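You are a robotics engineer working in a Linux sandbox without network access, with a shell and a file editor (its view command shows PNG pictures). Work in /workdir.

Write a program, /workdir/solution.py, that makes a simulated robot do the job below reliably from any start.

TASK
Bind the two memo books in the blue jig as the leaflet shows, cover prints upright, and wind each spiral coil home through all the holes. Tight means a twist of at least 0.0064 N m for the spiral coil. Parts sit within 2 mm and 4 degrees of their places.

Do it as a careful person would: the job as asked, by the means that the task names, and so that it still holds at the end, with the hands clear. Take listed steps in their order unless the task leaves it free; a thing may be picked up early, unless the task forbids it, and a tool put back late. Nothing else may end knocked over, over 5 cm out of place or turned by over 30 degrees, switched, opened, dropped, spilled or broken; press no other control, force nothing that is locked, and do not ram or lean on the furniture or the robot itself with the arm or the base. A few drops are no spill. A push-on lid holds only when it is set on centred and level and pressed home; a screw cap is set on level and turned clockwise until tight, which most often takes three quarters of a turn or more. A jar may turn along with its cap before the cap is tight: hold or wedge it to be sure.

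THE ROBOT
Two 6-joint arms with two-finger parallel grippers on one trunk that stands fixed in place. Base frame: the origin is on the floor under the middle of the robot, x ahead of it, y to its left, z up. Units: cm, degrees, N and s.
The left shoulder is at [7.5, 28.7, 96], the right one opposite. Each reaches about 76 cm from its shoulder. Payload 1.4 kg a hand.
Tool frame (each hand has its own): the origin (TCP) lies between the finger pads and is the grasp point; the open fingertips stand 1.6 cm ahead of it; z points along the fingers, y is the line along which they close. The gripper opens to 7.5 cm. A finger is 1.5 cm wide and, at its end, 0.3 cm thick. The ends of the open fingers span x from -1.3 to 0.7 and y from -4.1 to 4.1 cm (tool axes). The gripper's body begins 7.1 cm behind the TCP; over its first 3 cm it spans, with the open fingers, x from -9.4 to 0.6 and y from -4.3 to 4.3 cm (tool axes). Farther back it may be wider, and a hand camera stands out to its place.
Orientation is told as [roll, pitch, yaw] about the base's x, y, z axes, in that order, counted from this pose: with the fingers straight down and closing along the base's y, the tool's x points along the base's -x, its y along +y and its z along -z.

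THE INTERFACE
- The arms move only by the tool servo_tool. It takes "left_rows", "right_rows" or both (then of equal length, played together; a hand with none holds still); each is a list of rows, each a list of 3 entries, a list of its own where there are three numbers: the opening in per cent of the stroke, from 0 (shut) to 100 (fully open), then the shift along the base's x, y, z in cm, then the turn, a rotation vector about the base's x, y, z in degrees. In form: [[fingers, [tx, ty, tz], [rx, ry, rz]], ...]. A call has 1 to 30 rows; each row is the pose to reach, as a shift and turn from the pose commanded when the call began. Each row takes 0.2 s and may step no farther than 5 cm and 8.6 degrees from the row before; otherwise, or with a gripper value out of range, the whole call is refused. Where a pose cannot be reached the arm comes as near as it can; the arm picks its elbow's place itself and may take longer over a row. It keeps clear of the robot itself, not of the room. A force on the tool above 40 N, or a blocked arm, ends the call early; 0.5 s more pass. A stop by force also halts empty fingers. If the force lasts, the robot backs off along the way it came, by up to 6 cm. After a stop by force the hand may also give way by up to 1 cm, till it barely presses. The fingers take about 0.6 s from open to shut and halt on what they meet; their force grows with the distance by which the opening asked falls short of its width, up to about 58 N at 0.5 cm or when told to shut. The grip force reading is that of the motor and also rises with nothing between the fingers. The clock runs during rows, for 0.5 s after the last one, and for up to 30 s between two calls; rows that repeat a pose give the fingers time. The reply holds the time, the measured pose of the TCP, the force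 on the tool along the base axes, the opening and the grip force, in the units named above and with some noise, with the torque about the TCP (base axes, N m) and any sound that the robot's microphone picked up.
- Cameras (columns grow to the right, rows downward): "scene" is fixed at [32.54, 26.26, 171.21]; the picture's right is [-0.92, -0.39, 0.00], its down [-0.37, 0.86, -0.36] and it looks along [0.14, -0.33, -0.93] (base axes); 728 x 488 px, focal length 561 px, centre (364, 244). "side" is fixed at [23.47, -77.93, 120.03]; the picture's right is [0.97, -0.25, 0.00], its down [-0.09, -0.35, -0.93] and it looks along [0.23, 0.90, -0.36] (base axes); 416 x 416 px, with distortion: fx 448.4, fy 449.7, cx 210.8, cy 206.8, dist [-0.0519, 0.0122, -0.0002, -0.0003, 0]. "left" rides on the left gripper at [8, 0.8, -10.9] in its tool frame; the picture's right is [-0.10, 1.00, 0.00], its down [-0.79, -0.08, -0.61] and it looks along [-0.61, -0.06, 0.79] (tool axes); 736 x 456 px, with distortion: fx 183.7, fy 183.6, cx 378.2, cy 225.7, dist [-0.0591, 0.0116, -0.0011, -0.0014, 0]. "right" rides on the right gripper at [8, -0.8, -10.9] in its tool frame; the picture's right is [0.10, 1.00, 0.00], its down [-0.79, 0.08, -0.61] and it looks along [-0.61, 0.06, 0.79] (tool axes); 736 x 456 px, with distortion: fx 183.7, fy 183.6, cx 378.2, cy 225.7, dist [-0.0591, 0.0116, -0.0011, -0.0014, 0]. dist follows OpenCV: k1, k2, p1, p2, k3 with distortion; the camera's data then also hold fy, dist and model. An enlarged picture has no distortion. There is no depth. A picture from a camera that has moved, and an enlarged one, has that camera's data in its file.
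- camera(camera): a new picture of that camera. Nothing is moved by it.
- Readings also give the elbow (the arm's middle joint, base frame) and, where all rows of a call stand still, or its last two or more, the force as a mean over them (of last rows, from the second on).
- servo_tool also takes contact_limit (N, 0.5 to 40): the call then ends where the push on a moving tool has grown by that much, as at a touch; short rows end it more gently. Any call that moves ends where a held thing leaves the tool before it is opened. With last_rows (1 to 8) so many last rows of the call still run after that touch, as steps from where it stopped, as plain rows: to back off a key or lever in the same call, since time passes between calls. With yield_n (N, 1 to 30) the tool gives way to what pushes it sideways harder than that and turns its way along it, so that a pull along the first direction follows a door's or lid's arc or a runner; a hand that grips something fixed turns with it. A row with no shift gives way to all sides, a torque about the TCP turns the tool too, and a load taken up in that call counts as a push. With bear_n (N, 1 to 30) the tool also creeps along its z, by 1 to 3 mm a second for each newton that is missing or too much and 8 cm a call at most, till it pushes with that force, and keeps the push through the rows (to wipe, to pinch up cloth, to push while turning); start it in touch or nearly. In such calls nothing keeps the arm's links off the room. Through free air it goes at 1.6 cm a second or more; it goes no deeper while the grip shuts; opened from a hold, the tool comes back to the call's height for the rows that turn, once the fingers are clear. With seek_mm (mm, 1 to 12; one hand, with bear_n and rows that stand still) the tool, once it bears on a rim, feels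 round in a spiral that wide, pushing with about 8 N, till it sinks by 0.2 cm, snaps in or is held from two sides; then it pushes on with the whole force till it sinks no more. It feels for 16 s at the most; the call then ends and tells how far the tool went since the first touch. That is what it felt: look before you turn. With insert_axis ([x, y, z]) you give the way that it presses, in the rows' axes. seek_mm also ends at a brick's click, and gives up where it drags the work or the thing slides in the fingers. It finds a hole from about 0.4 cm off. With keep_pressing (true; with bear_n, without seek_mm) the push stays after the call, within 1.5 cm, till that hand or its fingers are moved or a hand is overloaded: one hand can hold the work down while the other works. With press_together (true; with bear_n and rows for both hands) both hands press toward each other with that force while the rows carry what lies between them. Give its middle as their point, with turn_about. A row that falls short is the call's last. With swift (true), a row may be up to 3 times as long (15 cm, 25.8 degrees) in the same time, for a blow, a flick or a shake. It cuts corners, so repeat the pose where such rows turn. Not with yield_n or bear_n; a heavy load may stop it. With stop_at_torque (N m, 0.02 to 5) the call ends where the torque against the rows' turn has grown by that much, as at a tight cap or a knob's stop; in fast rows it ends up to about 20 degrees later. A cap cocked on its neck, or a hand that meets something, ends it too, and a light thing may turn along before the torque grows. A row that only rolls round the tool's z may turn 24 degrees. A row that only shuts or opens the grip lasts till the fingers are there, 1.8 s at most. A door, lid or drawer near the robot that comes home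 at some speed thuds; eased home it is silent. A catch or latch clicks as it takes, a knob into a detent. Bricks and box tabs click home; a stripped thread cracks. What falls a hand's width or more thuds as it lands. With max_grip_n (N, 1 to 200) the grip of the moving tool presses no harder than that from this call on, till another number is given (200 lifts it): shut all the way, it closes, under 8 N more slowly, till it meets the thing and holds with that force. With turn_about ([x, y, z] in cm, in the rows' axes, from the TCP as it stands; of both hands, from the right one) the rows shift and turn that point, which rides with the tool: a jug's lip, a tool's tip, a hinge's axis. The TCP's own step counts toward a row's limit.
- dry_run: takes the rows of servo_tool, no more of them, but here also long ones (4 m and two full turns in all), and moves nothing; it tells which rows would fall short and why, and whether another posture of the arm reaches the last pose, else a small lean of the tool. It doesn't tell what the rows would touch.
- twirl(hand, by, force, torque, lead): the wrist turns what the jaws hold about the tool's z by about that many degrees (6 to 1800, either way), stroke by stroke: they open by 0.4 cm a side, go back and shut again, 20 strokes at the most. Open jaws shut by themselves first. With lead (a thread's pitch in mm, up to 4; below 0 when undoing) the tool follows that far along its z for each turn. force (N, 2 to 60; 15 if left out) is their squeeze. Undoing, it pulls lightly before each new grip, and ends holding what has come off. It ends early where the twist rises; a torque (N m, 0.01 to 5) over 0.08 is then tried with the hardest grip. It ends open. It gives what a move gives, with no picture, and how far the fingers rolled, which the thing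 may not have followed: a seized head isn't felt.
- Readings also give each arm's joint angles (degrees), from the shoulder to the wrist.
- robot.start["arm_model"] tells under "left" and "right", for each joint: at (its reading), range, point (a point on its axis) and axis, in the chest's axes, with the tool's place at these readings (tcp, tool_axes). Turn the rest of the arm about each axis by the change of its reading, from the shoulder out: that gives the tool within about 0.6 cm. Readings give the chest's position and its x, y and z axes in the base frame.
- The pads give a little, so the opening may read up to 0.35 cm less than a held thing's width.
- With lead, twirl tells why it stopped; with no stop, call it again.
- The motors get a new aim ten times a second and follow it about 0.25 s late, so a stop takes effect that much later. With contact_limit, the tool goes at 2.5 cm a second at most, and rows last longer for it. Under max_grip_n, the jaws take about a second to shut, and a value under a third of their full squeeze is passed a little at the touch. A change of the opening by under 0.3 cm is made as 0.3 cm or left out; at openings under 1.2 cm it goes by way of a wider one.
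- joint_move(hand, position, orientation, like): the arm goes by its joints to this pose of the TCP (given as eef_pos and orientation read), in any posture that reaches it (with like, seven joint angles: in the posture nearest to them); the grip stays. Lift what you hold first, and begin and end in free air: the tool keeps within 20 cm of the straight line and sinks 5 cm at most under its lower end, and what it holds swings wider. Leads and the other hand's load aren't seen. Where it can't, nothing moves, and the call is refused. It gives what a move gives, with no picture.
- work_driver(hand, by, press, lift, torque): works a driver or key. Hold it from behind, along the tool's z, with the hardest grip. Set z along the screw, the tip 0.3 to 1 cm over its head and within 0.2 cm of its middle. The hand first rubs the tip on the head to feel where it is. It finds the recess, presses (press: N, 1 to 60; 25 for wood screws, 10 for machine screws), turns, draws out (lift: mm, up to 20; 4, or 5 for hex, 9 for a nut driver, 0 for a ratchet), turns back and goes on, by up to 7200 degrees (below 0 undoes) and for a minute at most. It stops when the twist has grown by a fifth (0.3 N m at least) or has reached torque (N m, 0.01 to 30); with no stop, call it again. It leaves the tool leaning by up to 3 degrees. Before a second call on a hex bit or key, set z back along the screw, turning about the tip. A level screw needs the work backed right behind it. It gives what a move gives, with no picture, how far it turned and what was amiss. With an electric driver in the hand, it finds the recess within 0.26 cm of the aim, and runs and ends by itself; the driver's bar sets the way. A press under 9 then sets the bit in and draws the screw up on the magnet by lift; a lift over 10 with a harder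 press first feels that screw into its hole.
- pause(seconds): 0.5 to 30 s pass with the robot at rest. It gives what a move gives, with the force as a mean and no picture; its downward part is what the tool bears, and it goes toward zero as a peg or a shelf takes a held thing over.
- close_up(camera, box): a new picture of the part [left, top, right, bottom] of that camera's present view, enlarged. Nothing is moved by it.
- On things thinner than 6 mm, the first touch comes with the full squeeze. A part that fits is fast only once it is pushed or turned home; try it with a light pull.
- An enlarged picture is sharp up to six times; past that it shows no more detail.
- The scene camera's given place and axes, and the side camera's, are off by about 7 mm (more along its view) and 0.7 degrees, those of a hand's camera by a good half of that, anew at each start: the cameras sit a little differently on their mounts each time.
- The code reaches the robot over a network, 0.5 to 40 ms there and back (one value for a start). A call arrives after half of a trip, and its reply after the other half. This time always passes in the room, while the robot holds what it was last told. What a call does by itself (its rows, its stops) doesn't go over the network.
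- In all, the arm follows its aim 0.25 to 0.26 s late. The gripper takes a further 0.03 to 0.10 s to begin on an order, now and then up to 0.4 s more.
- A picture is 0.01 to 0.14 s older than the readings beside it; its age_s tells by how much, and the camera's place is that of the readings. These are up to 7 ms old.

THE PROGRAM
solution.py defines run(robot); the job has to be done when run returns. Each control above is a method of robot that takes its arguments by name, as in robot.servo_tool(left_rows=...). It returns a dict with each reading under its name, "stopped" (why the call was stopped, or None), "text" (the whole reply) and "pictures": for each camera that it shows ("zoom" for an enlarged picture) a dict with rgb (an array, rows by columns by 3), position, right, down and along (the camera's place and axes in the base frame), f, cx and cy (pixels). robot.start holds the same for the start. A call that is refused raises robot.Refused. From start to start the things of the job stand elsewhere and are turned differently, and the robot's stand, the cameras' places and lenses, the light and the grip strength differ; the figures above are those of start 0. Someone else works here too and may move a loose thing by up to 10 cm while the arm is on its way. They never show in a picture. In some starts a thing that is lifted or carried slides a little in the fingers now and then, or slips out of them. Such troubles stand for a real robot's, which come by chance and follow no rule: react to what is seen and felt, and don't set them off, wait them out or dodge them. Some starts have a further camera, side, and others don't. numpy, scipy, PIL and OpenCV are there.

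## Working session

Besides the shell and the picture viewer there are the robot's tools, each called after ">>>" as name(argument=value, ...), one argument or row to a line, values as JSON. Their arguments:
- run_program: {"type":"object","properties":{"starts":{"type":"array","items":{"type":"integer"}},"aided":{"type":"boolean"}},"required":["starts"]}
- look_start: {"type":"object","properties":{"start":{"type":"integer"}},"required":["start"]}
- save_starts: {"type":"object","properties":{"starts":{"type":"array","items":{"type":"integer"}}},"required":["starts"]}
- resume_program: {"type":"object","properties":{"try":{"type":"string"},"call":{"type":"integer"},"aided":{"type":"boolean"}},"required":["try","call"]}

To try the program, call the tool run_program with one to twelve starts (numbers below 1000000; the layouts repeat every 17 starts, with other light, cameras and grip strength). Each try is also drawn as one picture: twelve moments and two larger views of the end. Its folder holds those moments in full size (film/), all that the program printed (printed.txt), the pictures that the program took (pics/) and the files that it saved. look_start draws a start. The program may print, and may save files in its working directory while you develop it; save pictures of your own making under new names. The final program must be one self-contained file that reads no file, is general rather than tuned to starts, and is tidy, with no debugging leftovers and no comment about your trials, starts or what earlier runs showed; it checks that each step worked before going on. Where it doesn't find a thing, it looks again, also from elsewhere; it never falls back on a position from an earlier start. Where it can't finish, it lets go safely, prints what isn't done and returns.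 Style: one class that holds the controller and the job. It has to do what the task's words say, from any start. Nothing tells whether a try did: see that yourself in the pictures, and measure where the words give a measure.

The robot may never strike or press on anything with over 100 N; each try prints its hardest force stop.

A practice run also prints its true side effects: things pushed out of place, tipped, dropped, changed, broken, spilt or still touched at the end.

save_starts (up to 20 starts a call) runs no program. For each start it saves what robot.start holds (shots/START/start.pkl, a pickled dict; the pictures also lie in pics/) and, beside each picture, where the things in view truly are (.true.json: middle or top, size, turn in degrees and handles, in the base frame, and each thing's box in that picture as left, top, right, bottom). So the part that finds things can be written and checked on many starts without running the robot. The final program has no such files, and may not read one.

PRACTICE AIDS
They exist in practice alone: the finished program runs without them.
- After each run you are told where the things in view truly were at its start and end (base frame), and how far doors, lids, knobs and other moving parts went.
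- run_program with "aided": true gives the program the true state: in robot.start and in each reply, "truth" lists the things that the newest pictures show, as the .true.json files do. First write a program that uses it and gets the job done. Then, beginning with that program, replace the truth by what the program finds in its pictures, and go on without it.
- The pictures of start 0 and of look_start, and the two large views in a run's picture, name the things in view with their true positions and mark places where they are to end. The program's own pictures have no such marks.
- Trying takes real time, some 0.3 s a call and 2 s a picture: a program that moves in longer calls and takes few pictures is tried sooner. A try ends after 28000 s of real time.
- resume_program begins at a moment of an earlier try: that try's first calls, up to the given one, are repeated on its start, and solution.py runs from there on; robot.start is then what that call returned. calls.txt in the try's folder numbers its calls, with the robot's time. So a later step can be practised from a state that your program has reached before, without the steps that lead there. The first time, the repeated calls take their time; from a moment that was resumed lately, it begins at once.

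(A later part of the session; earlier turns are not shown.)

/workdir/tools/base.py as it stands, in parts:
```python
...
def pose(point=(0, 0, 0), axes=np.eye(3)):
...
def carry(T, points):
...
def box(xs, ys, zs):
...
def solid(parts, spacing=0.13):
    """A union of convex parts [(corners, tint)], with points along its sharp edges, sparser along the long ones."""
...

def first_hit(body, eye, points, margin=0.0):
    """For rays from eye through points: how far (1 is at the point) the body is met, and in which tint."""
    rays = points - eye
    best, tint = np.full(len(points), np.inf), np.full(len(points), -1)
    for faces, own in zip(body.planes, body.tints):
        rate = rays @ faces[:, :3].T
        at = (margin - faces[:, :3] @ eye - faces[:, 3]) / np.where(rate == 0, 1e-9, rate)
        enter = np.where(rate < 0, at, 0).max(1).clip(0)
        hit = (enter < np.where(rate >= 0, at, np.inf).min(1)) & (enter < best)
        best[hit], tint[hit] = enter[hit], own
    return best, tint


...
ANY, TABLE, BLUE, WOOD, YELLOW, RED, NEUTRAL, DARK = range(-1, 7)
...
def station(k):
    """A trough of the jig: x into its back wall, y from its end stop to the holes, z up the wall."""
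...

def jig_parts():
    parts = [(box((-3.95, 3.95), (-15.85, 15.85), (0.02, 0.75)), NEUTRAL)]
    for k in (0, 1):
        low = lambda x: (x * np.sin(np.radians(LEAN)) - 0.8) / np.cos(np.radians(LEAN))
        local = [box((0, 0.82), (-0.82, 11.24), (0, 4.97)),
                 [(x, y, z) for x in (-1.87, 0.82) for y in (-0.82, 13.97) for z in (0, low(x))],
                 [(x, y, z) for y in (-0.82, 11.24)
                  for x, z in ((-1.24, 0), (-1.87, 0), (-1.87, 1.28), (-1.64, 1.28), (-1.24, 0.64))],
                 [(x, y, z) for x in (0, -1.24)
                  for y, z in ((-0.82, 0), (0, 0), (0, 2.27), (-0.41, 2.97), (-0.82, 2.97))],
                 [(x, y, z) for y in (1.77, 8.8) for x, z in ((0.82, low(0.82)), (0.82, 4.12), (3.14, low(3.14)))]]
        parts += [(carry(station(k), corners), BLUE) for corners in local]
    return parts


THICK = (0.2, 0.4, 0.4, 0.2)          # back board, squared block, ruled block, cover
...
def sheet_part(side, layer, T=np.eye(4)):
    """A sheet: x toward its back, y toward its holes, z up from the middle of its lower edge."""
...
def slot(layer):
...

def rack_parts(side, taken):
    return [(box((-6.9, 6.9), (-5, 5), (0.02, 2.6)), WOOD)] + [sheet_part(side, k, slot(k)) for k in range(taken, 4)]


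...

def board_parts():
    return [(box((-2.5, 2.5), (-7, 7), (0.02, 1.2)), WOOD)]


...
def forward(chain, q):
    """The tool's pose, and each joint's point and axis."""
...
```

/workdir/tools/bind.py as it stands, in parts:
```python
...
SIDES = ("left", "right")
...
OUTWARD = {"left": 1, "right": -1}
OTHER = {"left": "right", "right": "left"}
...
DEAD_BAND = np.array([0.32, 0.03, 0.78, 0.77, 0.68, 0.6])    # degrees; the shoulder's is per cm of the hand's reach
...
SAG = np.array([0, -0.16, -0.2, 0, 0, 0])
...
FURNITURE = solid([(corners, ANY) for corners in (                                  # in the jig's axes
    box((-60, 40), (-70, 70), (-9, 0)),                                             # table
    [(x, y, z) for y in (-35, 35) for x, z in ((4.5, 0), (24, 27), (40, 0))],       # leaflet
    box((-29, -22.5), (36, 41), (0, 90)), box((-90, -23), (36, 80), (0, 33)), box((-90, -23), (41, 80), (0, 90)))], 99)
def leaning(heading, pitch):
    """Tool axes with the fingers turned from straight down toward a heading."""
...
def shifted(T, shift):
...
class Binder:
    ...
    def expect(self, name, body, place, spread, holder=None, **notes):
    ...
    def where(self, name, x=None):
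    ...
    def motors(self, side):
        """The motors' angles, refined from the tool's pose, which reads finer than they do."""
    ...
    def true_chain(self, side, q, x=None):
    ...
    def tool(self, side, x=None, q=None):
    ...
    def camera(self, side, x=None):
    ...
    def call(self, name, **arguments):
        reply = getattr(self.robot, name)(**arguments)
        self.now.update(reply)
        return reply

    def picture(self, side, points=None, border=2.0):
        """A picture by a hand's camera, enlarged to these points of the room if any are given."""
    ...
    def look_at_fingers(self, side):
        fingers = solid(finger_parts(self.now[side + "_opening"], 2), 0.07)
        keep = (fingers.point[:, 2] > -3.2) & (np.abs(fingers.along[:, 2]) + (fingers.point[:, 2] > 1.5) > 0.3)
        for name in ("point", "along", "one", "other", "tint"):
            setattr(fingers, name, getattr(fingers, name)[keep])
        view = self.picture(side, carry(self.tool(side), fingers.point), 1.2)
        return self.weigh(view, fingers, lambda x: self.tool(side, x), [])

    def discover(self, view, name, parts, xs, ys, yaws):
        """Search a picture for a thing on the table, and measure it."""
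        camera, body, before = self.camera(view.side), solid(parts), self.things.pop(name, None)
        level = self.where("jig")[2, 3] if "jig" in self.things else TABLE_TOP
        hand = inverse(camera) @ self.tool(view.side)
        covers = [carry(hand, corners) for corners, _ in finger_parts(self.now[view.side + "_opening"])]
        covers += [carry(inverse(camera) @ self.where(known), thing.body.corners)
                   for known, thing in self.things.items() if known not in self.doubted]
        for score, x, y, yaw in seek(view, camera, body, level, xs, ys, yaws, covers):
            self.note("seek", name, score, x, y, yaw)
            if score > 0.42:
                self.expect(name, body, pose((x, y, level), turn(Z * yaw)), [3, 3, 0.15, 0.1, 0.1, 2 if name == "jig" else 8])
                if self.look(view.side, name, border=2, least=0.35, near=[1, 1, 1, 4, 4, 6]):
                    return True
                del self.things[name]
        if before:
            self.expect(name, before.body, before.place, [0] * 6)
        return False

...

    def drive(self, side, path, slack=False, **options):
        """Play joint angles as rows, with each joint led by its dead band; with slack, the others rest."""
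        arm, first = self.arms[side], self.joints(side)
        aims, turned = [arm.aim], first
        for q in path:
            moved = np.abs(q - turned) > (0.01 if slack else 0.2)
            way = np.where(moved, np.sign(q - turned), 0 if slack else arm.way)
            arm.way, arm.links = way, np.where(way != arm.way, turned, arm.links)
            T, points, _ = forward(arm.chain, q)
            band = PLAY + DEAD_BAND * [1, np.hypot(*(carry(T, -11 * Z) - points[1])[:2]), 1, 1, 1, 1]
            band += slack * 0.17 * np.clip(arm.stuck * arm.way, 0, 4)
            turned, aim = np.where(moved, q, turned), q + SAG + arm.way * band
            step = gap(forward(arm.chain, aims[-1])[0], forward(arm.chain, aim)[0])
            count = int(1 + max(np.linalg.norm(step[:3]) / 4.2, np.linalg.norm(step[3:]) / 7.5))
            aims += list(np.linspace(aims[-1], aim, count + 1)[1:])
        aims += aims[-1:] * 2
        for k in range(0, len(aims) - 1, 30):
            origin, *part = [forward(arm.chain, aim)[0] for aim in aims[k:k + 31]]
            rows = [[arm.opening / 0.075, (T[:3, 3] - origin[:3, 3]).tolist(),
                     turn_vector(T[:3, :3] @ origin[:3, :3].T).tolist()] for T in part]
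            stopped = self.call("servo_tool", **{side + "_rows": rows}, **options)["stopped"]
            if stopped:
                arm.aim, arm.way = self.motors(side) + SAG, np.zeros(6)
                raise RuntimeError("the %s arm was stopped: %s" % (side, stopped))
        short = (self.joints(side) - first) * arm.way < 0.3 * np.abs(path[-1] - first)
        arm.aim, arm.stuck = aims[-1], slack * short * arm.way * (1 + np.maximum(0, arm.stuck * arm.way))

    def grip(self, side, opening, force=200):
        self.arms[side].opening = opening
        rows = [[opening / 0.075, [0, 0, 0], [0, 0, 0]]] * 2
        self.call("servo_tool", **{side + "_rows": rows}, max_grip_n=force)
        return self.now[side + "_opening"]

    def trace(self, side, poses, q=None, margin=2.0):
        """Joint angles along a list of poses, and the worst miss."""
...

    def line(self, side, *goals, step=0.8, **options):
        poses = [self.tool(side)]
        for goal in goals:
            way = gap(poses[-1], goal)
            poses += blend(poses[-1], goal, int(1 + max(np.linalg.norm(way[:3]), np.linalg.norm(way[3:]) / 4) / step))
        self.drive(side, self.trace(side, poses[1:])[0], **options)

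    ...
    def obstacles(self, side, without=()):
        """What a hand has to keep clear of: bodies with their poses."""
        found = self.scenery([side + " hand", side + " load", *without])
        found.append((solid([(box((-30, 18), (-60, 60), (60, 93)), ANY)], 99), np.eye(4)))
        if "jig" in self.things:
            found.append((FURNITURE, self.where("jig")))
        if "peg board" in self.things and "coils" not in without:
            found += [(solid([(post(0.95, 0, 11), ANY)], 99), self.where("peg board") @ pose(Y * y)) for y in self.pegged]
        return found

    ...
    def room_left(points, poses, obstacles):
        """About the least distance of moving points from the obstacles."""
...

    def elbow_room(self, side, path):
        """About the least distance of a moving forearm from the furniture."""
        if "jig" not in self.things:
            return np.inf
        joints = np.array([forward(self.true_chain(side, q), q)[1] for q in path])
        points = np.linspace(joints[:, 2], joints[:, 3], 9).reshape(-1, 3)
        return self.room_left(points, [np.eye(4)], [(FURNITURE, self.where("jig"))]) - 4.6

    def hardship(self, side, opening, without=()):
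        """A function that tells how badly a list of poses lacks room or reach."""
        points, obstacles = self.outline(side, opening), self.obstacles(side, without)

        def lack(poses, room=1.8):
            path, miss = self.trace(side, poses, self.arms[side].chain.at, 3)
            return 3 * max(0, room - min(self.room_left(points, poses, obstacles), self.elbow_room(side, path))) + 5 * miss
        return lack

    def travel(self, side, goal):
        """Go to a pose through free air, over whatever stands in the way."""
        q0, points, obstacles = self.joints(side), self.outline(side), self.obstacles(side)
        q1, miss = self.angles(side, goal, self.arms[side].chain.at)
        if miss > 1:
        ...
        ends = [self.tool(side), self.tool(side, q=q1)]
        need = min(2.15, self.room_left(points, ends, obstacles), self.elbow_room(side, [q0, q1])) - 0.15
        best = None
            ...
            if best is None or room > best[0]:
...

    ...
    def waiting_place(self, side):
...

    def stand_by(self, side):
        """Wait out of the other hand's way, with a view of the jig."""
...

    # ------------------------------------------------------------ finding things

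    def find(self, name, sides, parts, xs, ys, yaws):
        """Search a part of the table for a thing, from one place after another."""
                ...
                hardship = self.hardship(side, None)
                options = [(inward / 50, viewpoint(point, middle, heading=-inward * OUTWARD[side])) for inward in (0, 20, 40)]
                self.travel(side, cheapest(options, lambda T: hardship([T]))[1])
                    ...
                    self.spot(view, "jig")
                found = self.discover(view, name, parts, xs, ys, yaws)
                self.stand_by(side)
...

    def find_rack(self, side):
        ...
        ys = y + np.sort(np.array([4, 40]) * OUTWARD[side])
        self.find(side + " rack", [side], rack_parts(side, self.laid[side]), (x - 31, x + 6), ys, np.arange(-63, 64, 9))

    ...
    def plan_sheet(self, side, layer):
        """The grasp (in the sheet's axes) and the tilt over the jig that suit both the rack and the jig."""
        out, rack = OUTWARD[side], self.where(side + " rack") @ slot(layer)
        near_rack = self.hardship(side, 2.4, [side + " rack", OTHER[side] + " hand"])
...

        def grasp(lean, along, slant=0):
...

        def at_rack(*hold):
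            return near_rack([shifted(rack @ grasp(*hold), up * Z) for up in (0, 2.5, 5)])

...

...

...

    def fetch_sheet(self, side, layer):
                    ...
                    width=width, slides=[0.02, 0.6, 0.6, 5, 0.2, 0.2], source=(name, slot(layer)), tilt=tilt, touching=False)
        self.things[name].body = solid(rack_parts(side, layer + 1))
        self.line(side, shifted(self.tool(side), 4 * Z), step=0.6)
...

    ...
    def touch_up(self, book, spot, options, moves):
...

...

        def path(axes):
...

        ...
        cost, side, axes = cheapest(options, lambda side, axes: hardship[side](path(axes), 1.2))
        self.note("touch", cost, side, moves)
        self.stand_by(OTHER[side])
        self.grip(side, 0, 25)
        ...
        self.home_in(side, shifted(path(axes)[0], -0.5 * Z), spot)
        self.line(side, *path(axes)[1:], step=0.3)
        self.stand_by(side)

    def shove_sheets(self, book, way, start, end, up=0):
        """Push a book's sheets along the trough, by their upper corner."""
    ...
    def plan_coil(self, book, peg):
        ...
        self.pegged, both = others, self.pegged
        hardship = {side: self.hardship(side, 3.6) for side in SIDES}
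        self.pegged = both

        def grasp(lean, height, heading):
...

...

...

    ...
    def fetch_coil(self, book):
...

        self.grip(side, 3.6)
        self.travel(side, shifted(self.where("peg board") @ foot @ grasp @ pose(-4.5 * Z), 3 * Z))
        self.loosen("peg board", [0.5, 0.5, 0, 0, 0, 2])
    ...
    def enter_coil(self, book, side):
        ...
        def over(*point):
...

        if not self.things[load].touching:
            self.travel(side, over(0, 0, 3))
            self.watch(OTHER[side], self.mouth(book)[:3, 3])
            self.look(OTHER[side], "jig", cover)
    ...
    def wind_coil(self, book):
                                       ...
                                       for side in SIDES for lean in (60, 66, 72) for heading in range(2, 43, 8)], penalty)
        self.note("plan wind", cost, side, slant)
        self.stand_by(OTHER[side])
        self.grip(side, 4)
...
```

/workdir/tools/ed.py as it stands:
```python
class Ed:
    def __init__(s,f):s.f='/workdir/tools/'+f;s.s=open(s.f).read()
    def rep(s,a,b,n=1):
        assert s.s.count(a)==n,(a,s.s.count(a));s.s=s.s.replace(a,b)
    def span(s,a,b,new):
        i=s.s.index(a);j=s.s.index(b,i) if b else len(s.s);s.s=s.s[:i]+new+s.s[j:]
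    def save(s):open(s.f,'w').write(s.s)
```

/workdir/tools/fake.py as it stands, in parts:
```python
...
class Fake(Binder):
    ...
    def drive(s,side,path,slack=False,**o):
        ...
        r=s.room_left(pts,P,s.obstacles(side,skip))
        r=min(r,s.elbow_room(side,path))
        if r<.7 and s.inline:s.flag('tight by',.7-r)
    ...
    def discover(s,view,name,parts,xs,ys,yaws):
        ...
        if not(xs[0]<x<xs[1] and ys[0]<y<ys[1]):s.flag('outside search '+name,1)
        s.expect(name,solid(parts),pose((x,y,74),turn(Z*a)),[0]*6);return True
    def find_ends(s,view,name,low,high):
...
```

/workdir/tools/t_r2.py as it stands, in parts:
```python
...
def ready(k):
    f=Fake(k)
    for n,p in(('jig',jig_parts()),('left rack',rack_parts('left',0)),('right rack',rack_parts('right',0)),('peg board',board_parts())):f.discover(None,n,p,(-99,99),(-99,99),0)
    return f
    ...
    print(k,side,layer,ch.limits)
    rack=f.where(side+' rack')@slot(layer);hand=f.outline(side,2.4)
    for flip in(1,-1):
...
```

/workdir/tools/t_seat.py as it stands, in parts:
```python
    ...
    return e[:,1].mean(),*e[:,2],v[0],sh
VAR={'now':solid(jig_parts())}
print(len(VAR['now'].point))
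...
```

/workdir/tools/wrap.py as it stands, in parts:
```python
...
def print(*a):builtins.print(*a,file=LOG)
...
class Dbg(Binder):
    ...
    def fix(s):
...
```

```bash
cd /workdir/tools; python3 - <<'E'
from ed import *
e=Ed('base.py')
e.rep('''def first_hit(body''','''def thinned(body, keep):
    """A body with only some of its edge points."""
    return Record(**{**vars(body), **{name: getattr(body, name)[keep] for name in ("point", "along", "one", "other", "tint")}})


def first_hit(body''')
e.rep('''def jig_parts():
''','''def jig():
    """The jig, with few points on the edges of its plate, which are bevelled."""
''')
e.rep('''        parts += [(carry(station(k), corners), BLUE) for corners in local]
    return parts
''','''        parts += [(carry(station(k), corners), BLUE) for corners in local]
    body = solid(parts)
    return thinned(body, (body.tint == BLUE) | (np.arange(len(body.tint)) % 3 == 0))
''')
e.rep('''def rack_parts(side, taken):
    return [(box((-6.9, 6.9), (-5, 5), (0.02, 2.6)), WOOD)] + [sheet_part(side, k, slot(k)) for k in range(taken, 4)]''',
'''def rack(side, taken):
    return solid([(box((-6.9, 6.9), (-5, 5), (0.02, 2.6)), WOOD)] + [sheet_part(side, k, slot(k)) for k in range(taken, 4)])''')
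e.rep('''def board_parts():
    return [(box((-2.5, 2.5), (-7, 7), (0.02, 1.2)), WOOD)]''','''def peg_board():
    return solid([(box((-2.5, 2.5), (-7, 7), (0.02, 1.2)), WOOD)])''')
e.save()
e=Ed('bind.py')
e.span('''        keep = (fingers.point[:, 2] > -3.2)''','''        view = self.picture(side, carry(self.tool(side), fingers.point)''','''        up = fingers.point[:, 2]
        fingers = thinned(fingers, (up > -3.2) & ((np.abs(fingers.along[:, 2]) > 0.3) | (up > 1.5)))
''')
e.rep("def discover(self, view, name, parts, xs, ys, yaws):","def discover(self, view, name, body, xs, ys, yaws):")
e.rep("camera, body, before = self.camera(view.side), solid(parts), self.things.pop(name, None)","camera, before = self.camera(view.side), self.things.pop(name, None)")
e.rep("def find(self, name, sides, parts, xs, ys, yaws):","def find(self, name, sides, body, xs, ys, yaws):")
e.rep("self.discover(view, name, parts, xs, ys, yaws)","self.discover(view, name, body, xs, ys, yaws)")
e.rep("[side], rack_parts(side, self.laid[side]),","[side], rack(side, self.laid[side]),")
e.rep("board_parts()","peg_board()");e.rep("jig_parts()","jig()")
e.rep("solid(rack_parts(side, layer + 1))","rack(side, layer + 1)")
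e.rep('''out, rack = OUTWARD[side], self.where(side + " rack") @ slot(layer)''','''out, sheet = OUTWARD[side], self.where(side + " rack") @ slot(layer)''')
e.rep("shifted(rack @ grasp(*hold), up * Z)","shifted(sheet @ grasp(*hold), up * Z)")
e.span('''            stopped = self.call("servo_tool"''','''        short = (self.joints''','''            reply = self.call("servo_tool", **{side + "_rows": rows})
            if reply["stopped"] or "out of reach" in reply["text"]:
                self.regain(side, bool(reply["stopped"]))
                raise RuntimeError("the %s arm didn't get through a move" % side)
''')
e.rep("def drive(self, side, path, slack=False, **options):","def drive(self, side, path, slack=False):")
e.rep("def line(self, side, *goals, step=0.8, **options):","def line(self, side, *goals, step=0.8):")
e.rep("        self.drive(side, self.trace(side, poses[1:])[0], **options)","""        path, miss = self.trace(side, poses[1:])
        if miss > 2.5:
            raise RuntimeError("a move is out of the %s arm's reach" % side)
        self.drive(side, path)""")
e.rep('''    def grip(self, side, opening''','''    def regain(self, side, stopped):
        """After a move that was cut short, make the pose that the arm has reached its commanded one."""
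        arm = self.arms[side]
        arm.aim, arm.way = self.motors(side) + SAG, np.zeros(6)
        if not stopped:
            self.call("joint_move", hand=side, position=list(self.now[side + "_eef_pos"]),
                      orientation=list(self.now[side + "_orientation"]), like=list(self.now[side + "_joint angles"]))

    def grip(self, side, opening''')
e.rep('''        if "jig" in self.things:
            found.append((FURNITURE, self.where("jig")))
''','''        if OTHER[side] + " hand" not in without:
            joints, link = self.links(OTHER[side], self.joints(OTHER[side])), box(*[(-4, 4)] * 3)
            found.append((solid([(np.vstack([link + a, link + b]), ANY) for a, b in zip(joints, joints[1:])], 99), np.eye(4)))
        if "jig" in self.things:
            found.append((FURNITURE, self.where("jig")))
''')
e.span('    def elbow_room(self','    def hardship(','''    def links(self, side, q):
        """The elbow and the joints of the wrist."""
        return forward(self.true_chain(side, q), q)[1][2:]

    def arm_room(self, side, path, obstacles):
        """About the least distance of a moving forearm and wrist from the obstacles."""
        joints = np.array([self.links(side, q) for q in path])
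        points = np.vstack([*np.linspace(joints[:, 0], joints[:, 1], 9), joints[:, 2], joints[:, 3]])
        return self.room_left(points, [np.eye(4)], obstacles) - 4.6

''')
e.rep("self.elbow_room(side, path))) + 5 * miss","self.arm_room(side, path, obstacles))) + 5 * miss")
e.rep("self.elbow_room(side, [q0, q1]))","self.arm_room(side, [q0, q1], obstacles))")
e.rep("obstacles), self.elbow_room(side, path))\n","obstacles),\n                       self.arm_room(side, path, obstacles))\n")
e.rep('''    # ------------------------------------------------------------ finding things
''','''    def make_way(self, side):
        """Wait well aside, so that the other hand can reach across."""
        x, y, z = self.waiting_place(side)
        self.travel(side, pose((min(x, 34), OUTWARD[side] * max(22, OUTWARD[side] * y), z), leaning(-10 * OUTWARD[side], 25)))

    # ------------------------------------------------------------ finding things
''')
e.rep('''        self.note("touch", cost, side, moves)
        self.stand_by(OTHER[side])''','''        self.note("touch", cost, side, np.array(moves).ravel())
        self.make_way(OTHER[side])''')
e.rep('''        self.line(side, *path(axes)[1:], step=0.3)
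        self.stand_by(side)
''','''        self.line(side, *path(axes)[1:], step=0.3)
        self.stand_by(side)
        self.stand_by(OTHER[side])
''')
e.rep("hardship = {side: self.hardship(side, 3.6) for side in SIDES}",'hardship = {side: self.hardship(side, 3.6, [OTHER[side] + " hand"]) for side in SIDES}')
e.rep('''        self.grip(side, 3.6)
        self.travel(side, shifted(self.where("peg board")''','''        self.make_way(OTHER[side])
        self.grip(side, 3.6)
        self.travel(side, shifted(self.where("peg board")''')
e.rep('''        self.note("plan wind", cost, side, slant)
        self.stand_by(OTHER[side])''','''        self.note("plan wind", cost, side, slant)
        self.make_way(OTHER[side])''')
e.rep('''        if not self.things[load].touching:
            self.travel(side, over(0, 0, 3))''','''        if not self.things[load].touching:
            self.make_way(OTHER[side])
            self.travel(side, over(0, 0, 3))''')
e.rep("for inward in (0, 20, 40)]","for inward in (0, 20, 40, 60)]")
e.save()
e=Ed('fake.py')
e.rep("s.elbow_room(side,path))","s.arm_room(side,path,s.obstacles(side)))")
e.rep("s.expect(name,solid(parts),pose","s.expect(name,parts,pose")
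e.save()
e=Ed('t_r2.py');e.rep("(('jig',jig_parts()),('left rack',rack_parts('left',0)),('right rack',rack_parts('right',0)),('peg board',board_parts()))","(('jig',jig()),('left rack',rack('left',0)),('right rack',rack('right',0)),('peg board',peg_board()))");e.rep("    rack=f.where","    rack_=f.where");e.save()
e=Ed('t_seat.py');e.rep("solid(jig_parts())","jig()");e.save()
e=Ed('wrap.py');e.rep("        return r\n    def note","""        for l in r['text'].split('\\n'):
            if 'reach' in l or 'left the' in l or 'slip' in l:print('   call',s.n,name,'SHORT',l)
        return r
    def note""");e.save()
E
export OMP_NUM_THREADS=1 OPENBLAS_NUM_THREADS=1; python3 t_seat.py; python3 fake.py 0-16 1013 | cut -c1-160
cd ..; cat > solution.py <<'E'
import sys; sys.path.insert(0,'/workdir/tools')
from wrap import *
def resid(d,side,tag):
    arm=d.arms[side];q=d.motors(side);T,points,_=forward(arm.chain,q)
    band=DEAD_BAND*[1,np.hypot(*(carry(T,-11*Z)-points[1])[:2]),1,1,1,1]
    print(tag,d.now['time'],'q',q,'resid',q-(arm.aim-SAG-arm.way*band),arm.way)
def run(robot):
    d=Dbg(robot,'/workdir/runs/056_start21/state400.pkl').fix();s='left';arm=d.arms[s]
    T0=d.tool(s);q0=d.joints(s).copy()
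    def there(tag):
        for q in([20,25,110,0,110,20],[30,20,100,10,120,30]):d.drive(s,list(np.linspace(d.joints(s),q,8)[1:]));resid(d,s,tag)
    d.make_way('right');there('before');d.drive(s,list(np.linspace(d.joints(s),q0,8)[1:]))
    q=np.array([34.2,9.5,92.9,42.4,88,-3.7]);d.drive('right',list(np.linspace(d.joints('right'),q,8)[1:]))
    try:d.drive(s,list(np.linspace(q0,[24.49,63.79,35.58,39.86,109.1,18.43],26)[1:]))
    except RuntimeError as e:print(e)
    d.make_way('right');there('after')
E
```

```text
1600
49
now median [-0.   -0.05 -0.03 -0.08  0.72] mad [0.06 0.05 0.04 0.05 0.05] sd [0.06 0.28 0.26 0.06 0.06]
      ('056_start19', 34, 'left', 0) [ 0.12  1.17  1.03 -0.09  0.64]
      ('056_start19', 39, 'left', 0) [ 0.13  1.09  1.05 -0.07  0.64]
      ('056_start19', 44, 'left', 0) [ 0.09  1.08  1.04 -0.03  0.64]
      ('056_start30', 99, 'right', 2) [-0.18 -0.02 -0.08 -0.23  0.72]
0 [(62, 0, 0), (48, 20, 16), (45, -25, -8), (47, -4, 13)] Both books are bound. 18s
1 [(52, 4, 0), (38, 26, -6), (35, -17, -3), (35, 9, -23)] Both books are bound. 16s
2 [(47, 10, 0), (30, 33, 3), (30, -9, 19), (27, 13, 7)] Both books are bound. 18s
     inding the jig and the parts travel/stand_by/survey travel tight 2.25
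3 [(52, 10, 0), (38, 25, -13), (41, -11, 27), (34, 7, -29)] Both books are bound. 17s
4 [(62, 10, 0), (44, 32, 3), (51, -11, 10), (44, 7, -8)] Both books are bound. 22s
     plan right 0 3.57 [28, -1] 5 -26
5 [(52, 0, 0), (34, 18, 13), (34, -17, 8), (41, 0, 6)] Both books are bound. 15s
6 [(57, 4, 0), (52, 30, 27), (43, -16, -10), (44, 4, 34)] Both books are bound. 15s
7 [(47, 10, 0), (34, 33, -11), (32, -12, -36), (35, 12, -10)] Both books are bound. 17s
8 [(57, 10, 0), (53, 36, 4), (43, -6, 1), (48, 12, 3)] Both books are bound. 17s
      back board of the left book press_sheet/lay tight by 0.40
9 [(57, 4, 0), (38, 30, 2), (39, -19, 4), (42, 13, 9)] Both books are bound. 18s
10 [(52, 10, 0), (37, 29, -16), (38, -6, 3), (40, 12, 28)] Both books are bound. 15s
11 [(52, 4, 0), (42, 28, 16), (39, -18, -9), (36, -1, -37)] Both books are bound. 17s
12 [(47, 0, 0), (34, 27, -6), (34, -25, -10), (38, -8, 23)] Both books are bound. 19s
13 [(52, 14, 0), (43, 39, -14), (39, 0, 2), (38, 18, -15)] Both books are bound. 19s
     binding the right book travel/fetch_coil/bind travel tight 0.00
14 [(52, 4, 0), (40, 24, -11), (40, -12, -3), (43, 3, -9)] Both books are bound. 15s
15 [(62, 0, 0), (50, 22, 25), (44, -18, 9), (41, 5, -6)] Both books are bound. 19s
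16 [(52, 10, 0), (39, 33, 30), (35, -13, -22), (33, 16, 34)] Both books are bound. 17s
1013 [(47, 14, 0), (32, 40, 8), (34, -3, 24), (26, 19, 21)] Stopped: a pose is out of the right arm's reach. Not done: finding the 4s
     finding the jig and the parts: TROUBLE a pose is out of the right arm's reach
```

>>> resume_program(
  try="056_start21",
  call=400,
)

```text
start 21: the program ran to its end; ended at 791 s after 10 calls; force stops 0; side effects: w coil is still touched; picture: runs/060_start21/film.png
truly, at the start (base frame, cm): back board middle [49.7, 32.0, 78.4], turned -87.0 degrees; squared block middle [46.1, 31.8, 78.4], turned -87.0 degrees; ruled block middle [42.5, 31.6, 78.4], turned -87.0 degrees; front cover middle [38.9, 31.4, 78.4], turned -87.0 degrees; back board middle [56.1, -10.1, 78.4], turned -80.0 degrees; squared block middle [52.5, -10.7, 78.4], turned -80.0 degrees; ruled block middle [49.0, -11.4, 78.4], turned -80.0 degrees; front cover middle [45.5, -12.0, 78.4], turned -80.0 degrees; spiral coil middle [44.6, 11.0, 80.1], turned -98.0 degrees; spiral coil middle [43.5, 3.1, 80.1], turned -98.0 degrees; peg board middle [44.0, 7.0, 76.1], turned -98.0 degrees; sheet rack middle [44.3, 31.7, 75.3], turned -87.0 degrees; sheet rack middle [50.8, -11.0, 75.3], turned -80.0 degrees
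truly, at the end (base frame, cm): back board middle [62.3, 17.0, 79.4], turned -90.0 degrees; squared block middle [62.1, 17.0, 79.4], turned -90.0 degrees; ruled block middle [61.7, 17.0, 79.5], turned -90.0 degrees; front cover middle [61.4, 17.0, 79.6], turned -90.0 degrees; back board middle [62.4, 1.6, 79.3], turned -90.0 degrees; squared block middle [62.1, 1.7, 79.4], turned -90.0 degrees; ruled block middle [61.7, 1.6, 79.5], turned -90.0 degrees; front cover middle [61.4, 1.6, 79.6], turned -90.0 degrees; spiral coil middle [62.2, 23.3, 81.0], turned -100.0 degrees; spiral coil middle [52.1, 10.4, 97.2], turned -88.0 degrees; peg board middle [44.1, 6.8, 76.1], turned -97.0 degrees; leaflet middle [78.2, 13.5, 87.3], turned -78.0 degrees; sheet rack middle [50.6, -11.1, 75.3], turned -80.0 degrees; sheet rack middle [44.3, 31.7, 75.3], turned -87.0 degrees
```

```bash
cd /workdir; cat runs/060_start21/log.txt | cut -c1-220
```

```text
   travel right room 4.43 need 2.0 0 0 q [ 17.82  -7.73 105.13  59.98  94.49   7.45]
before 774.8 q [ 19.36  25.11 109.91   0.22 109.6   19.87] resid [-0.45  0.17 -0.09  0.16 -0.33 -0.06] [-1. -1. -1.  1. -1. -1.]
before 777.1 q [ 30.15  20.01 100.04   9.88 119.79  30.22] resid [-0.03  0.07  0.04 -0.18 -0.28  0.15] [ 1. -1. -1.  1.  1.  1.]
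   call 406 servo_tool SHORT left hand out of reach, approached as far as the arm can: row 3 (row 3: the arm would meet the other arm; short by 1.0 cm and 1.0 degrees)
the left arm didn't get through a move
   travel right room 3.39 need 1.51 0 0 q [ 17.82  -7.73 105.13  59.98  94.49   7.45]
after 789.0 q [ 19.57  25.05 110.2    0.01 109.92  19.61] resid [-0.25  0.11  0.2  -0.05 -0.01 -0.32] [-1. -1. -1.  1. -1. -1.]
after 791.4 q [ 30.3   19.88 100.51  10.05 120.05  30.2 ] resid [ 0.12 -0.05  0.51 -0.01 -0.02  0.13] [ 1. -1. -1.  1.  1.  1.]
```

```bash
cd /workdir; ls tools; wc -l tools/base.py tools/bind.py tools/wrap.py; cat solution.py; ls runs | tail -12
```

```text
Js.pkl
__pycache__
arm.py
base.py
base_v1.py
bind.py
bind_v1.py
bind_v2.py
bind_v3.py
bind_v4.py
bind_v5.py
bind_v6.py
cases.py
core.py
dev.py
ed.py
fake.py
fm.py
jigfit0.py
jigfit1.py
kin.py
lg.sh
mont.py
reach.py
t_cal.py
t_coil.py
t_edge.py
t_end.py
t_fing.py
t_geo.py
t_hole.py
t_jig.py
t_lag.py
t_lag2.py
t_peck.py
t_r2.py
t_reach.py
t_seat.py
t_seek.py
t_space.py
t_up.py
t_up2.py
vis.py
wrap.py
  452 tools/base.py
 1031 tools/bind.py
  109 tools/wrap.py
 1592 total
import sys; sys.path.insert(0,'/workdir/tools')
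from wrap import *
def resid(d,side,tag):
    arm=d.arms[side];q=d.motors(side);T,points,_=forward(arm.chain,q)
    band=DEAD_BAND*[1,np.hypot(*(carry(T,-11*Z)-points[1])[:2]),1,1,1,1]
    print(tag,d.now['time'],'q',q,'resid',q-(arm.aim-SAG-arm.way*band),arm.way)
def run(robot):
    d=Dbg(robot,'/workdir/runs/056_start21/state400.pkl').fix();s='left';arm=d.arms[s]
    T0=d.tool(s);q0=d.joints(s).copy()
    def there(tag):
        for q in([20,25,110,0,110,20],[30,20,100,10,120,30]):d.drive(s,list(np.linspace(d.joints(s),q,8)[1:]));resid(d,s,tag)
    d.make_way('right');there('before');d.drive(s,list(np.linspace(d.joints(s),q0,8)[1:]))
    q=np.array([34.2,9.5,92.9,42.4,88,-3.7]);d.drive('right',list(np.linspace(d.joints('right'),q,8)[1:]))
    try:d.drive(s,list(np.linspace(q0,[24.49,63.79,35.58,39.86,109.1,18.43],26)[1:]))
    except RuntimeError as e:print(e)
    d.make_way('right');there('after')
055_start1
055_start7
056_start17
056_start19
056_start21
056_start25
056_start29
056_start30
057_start21
058_start21
059_start21
060_start21
```

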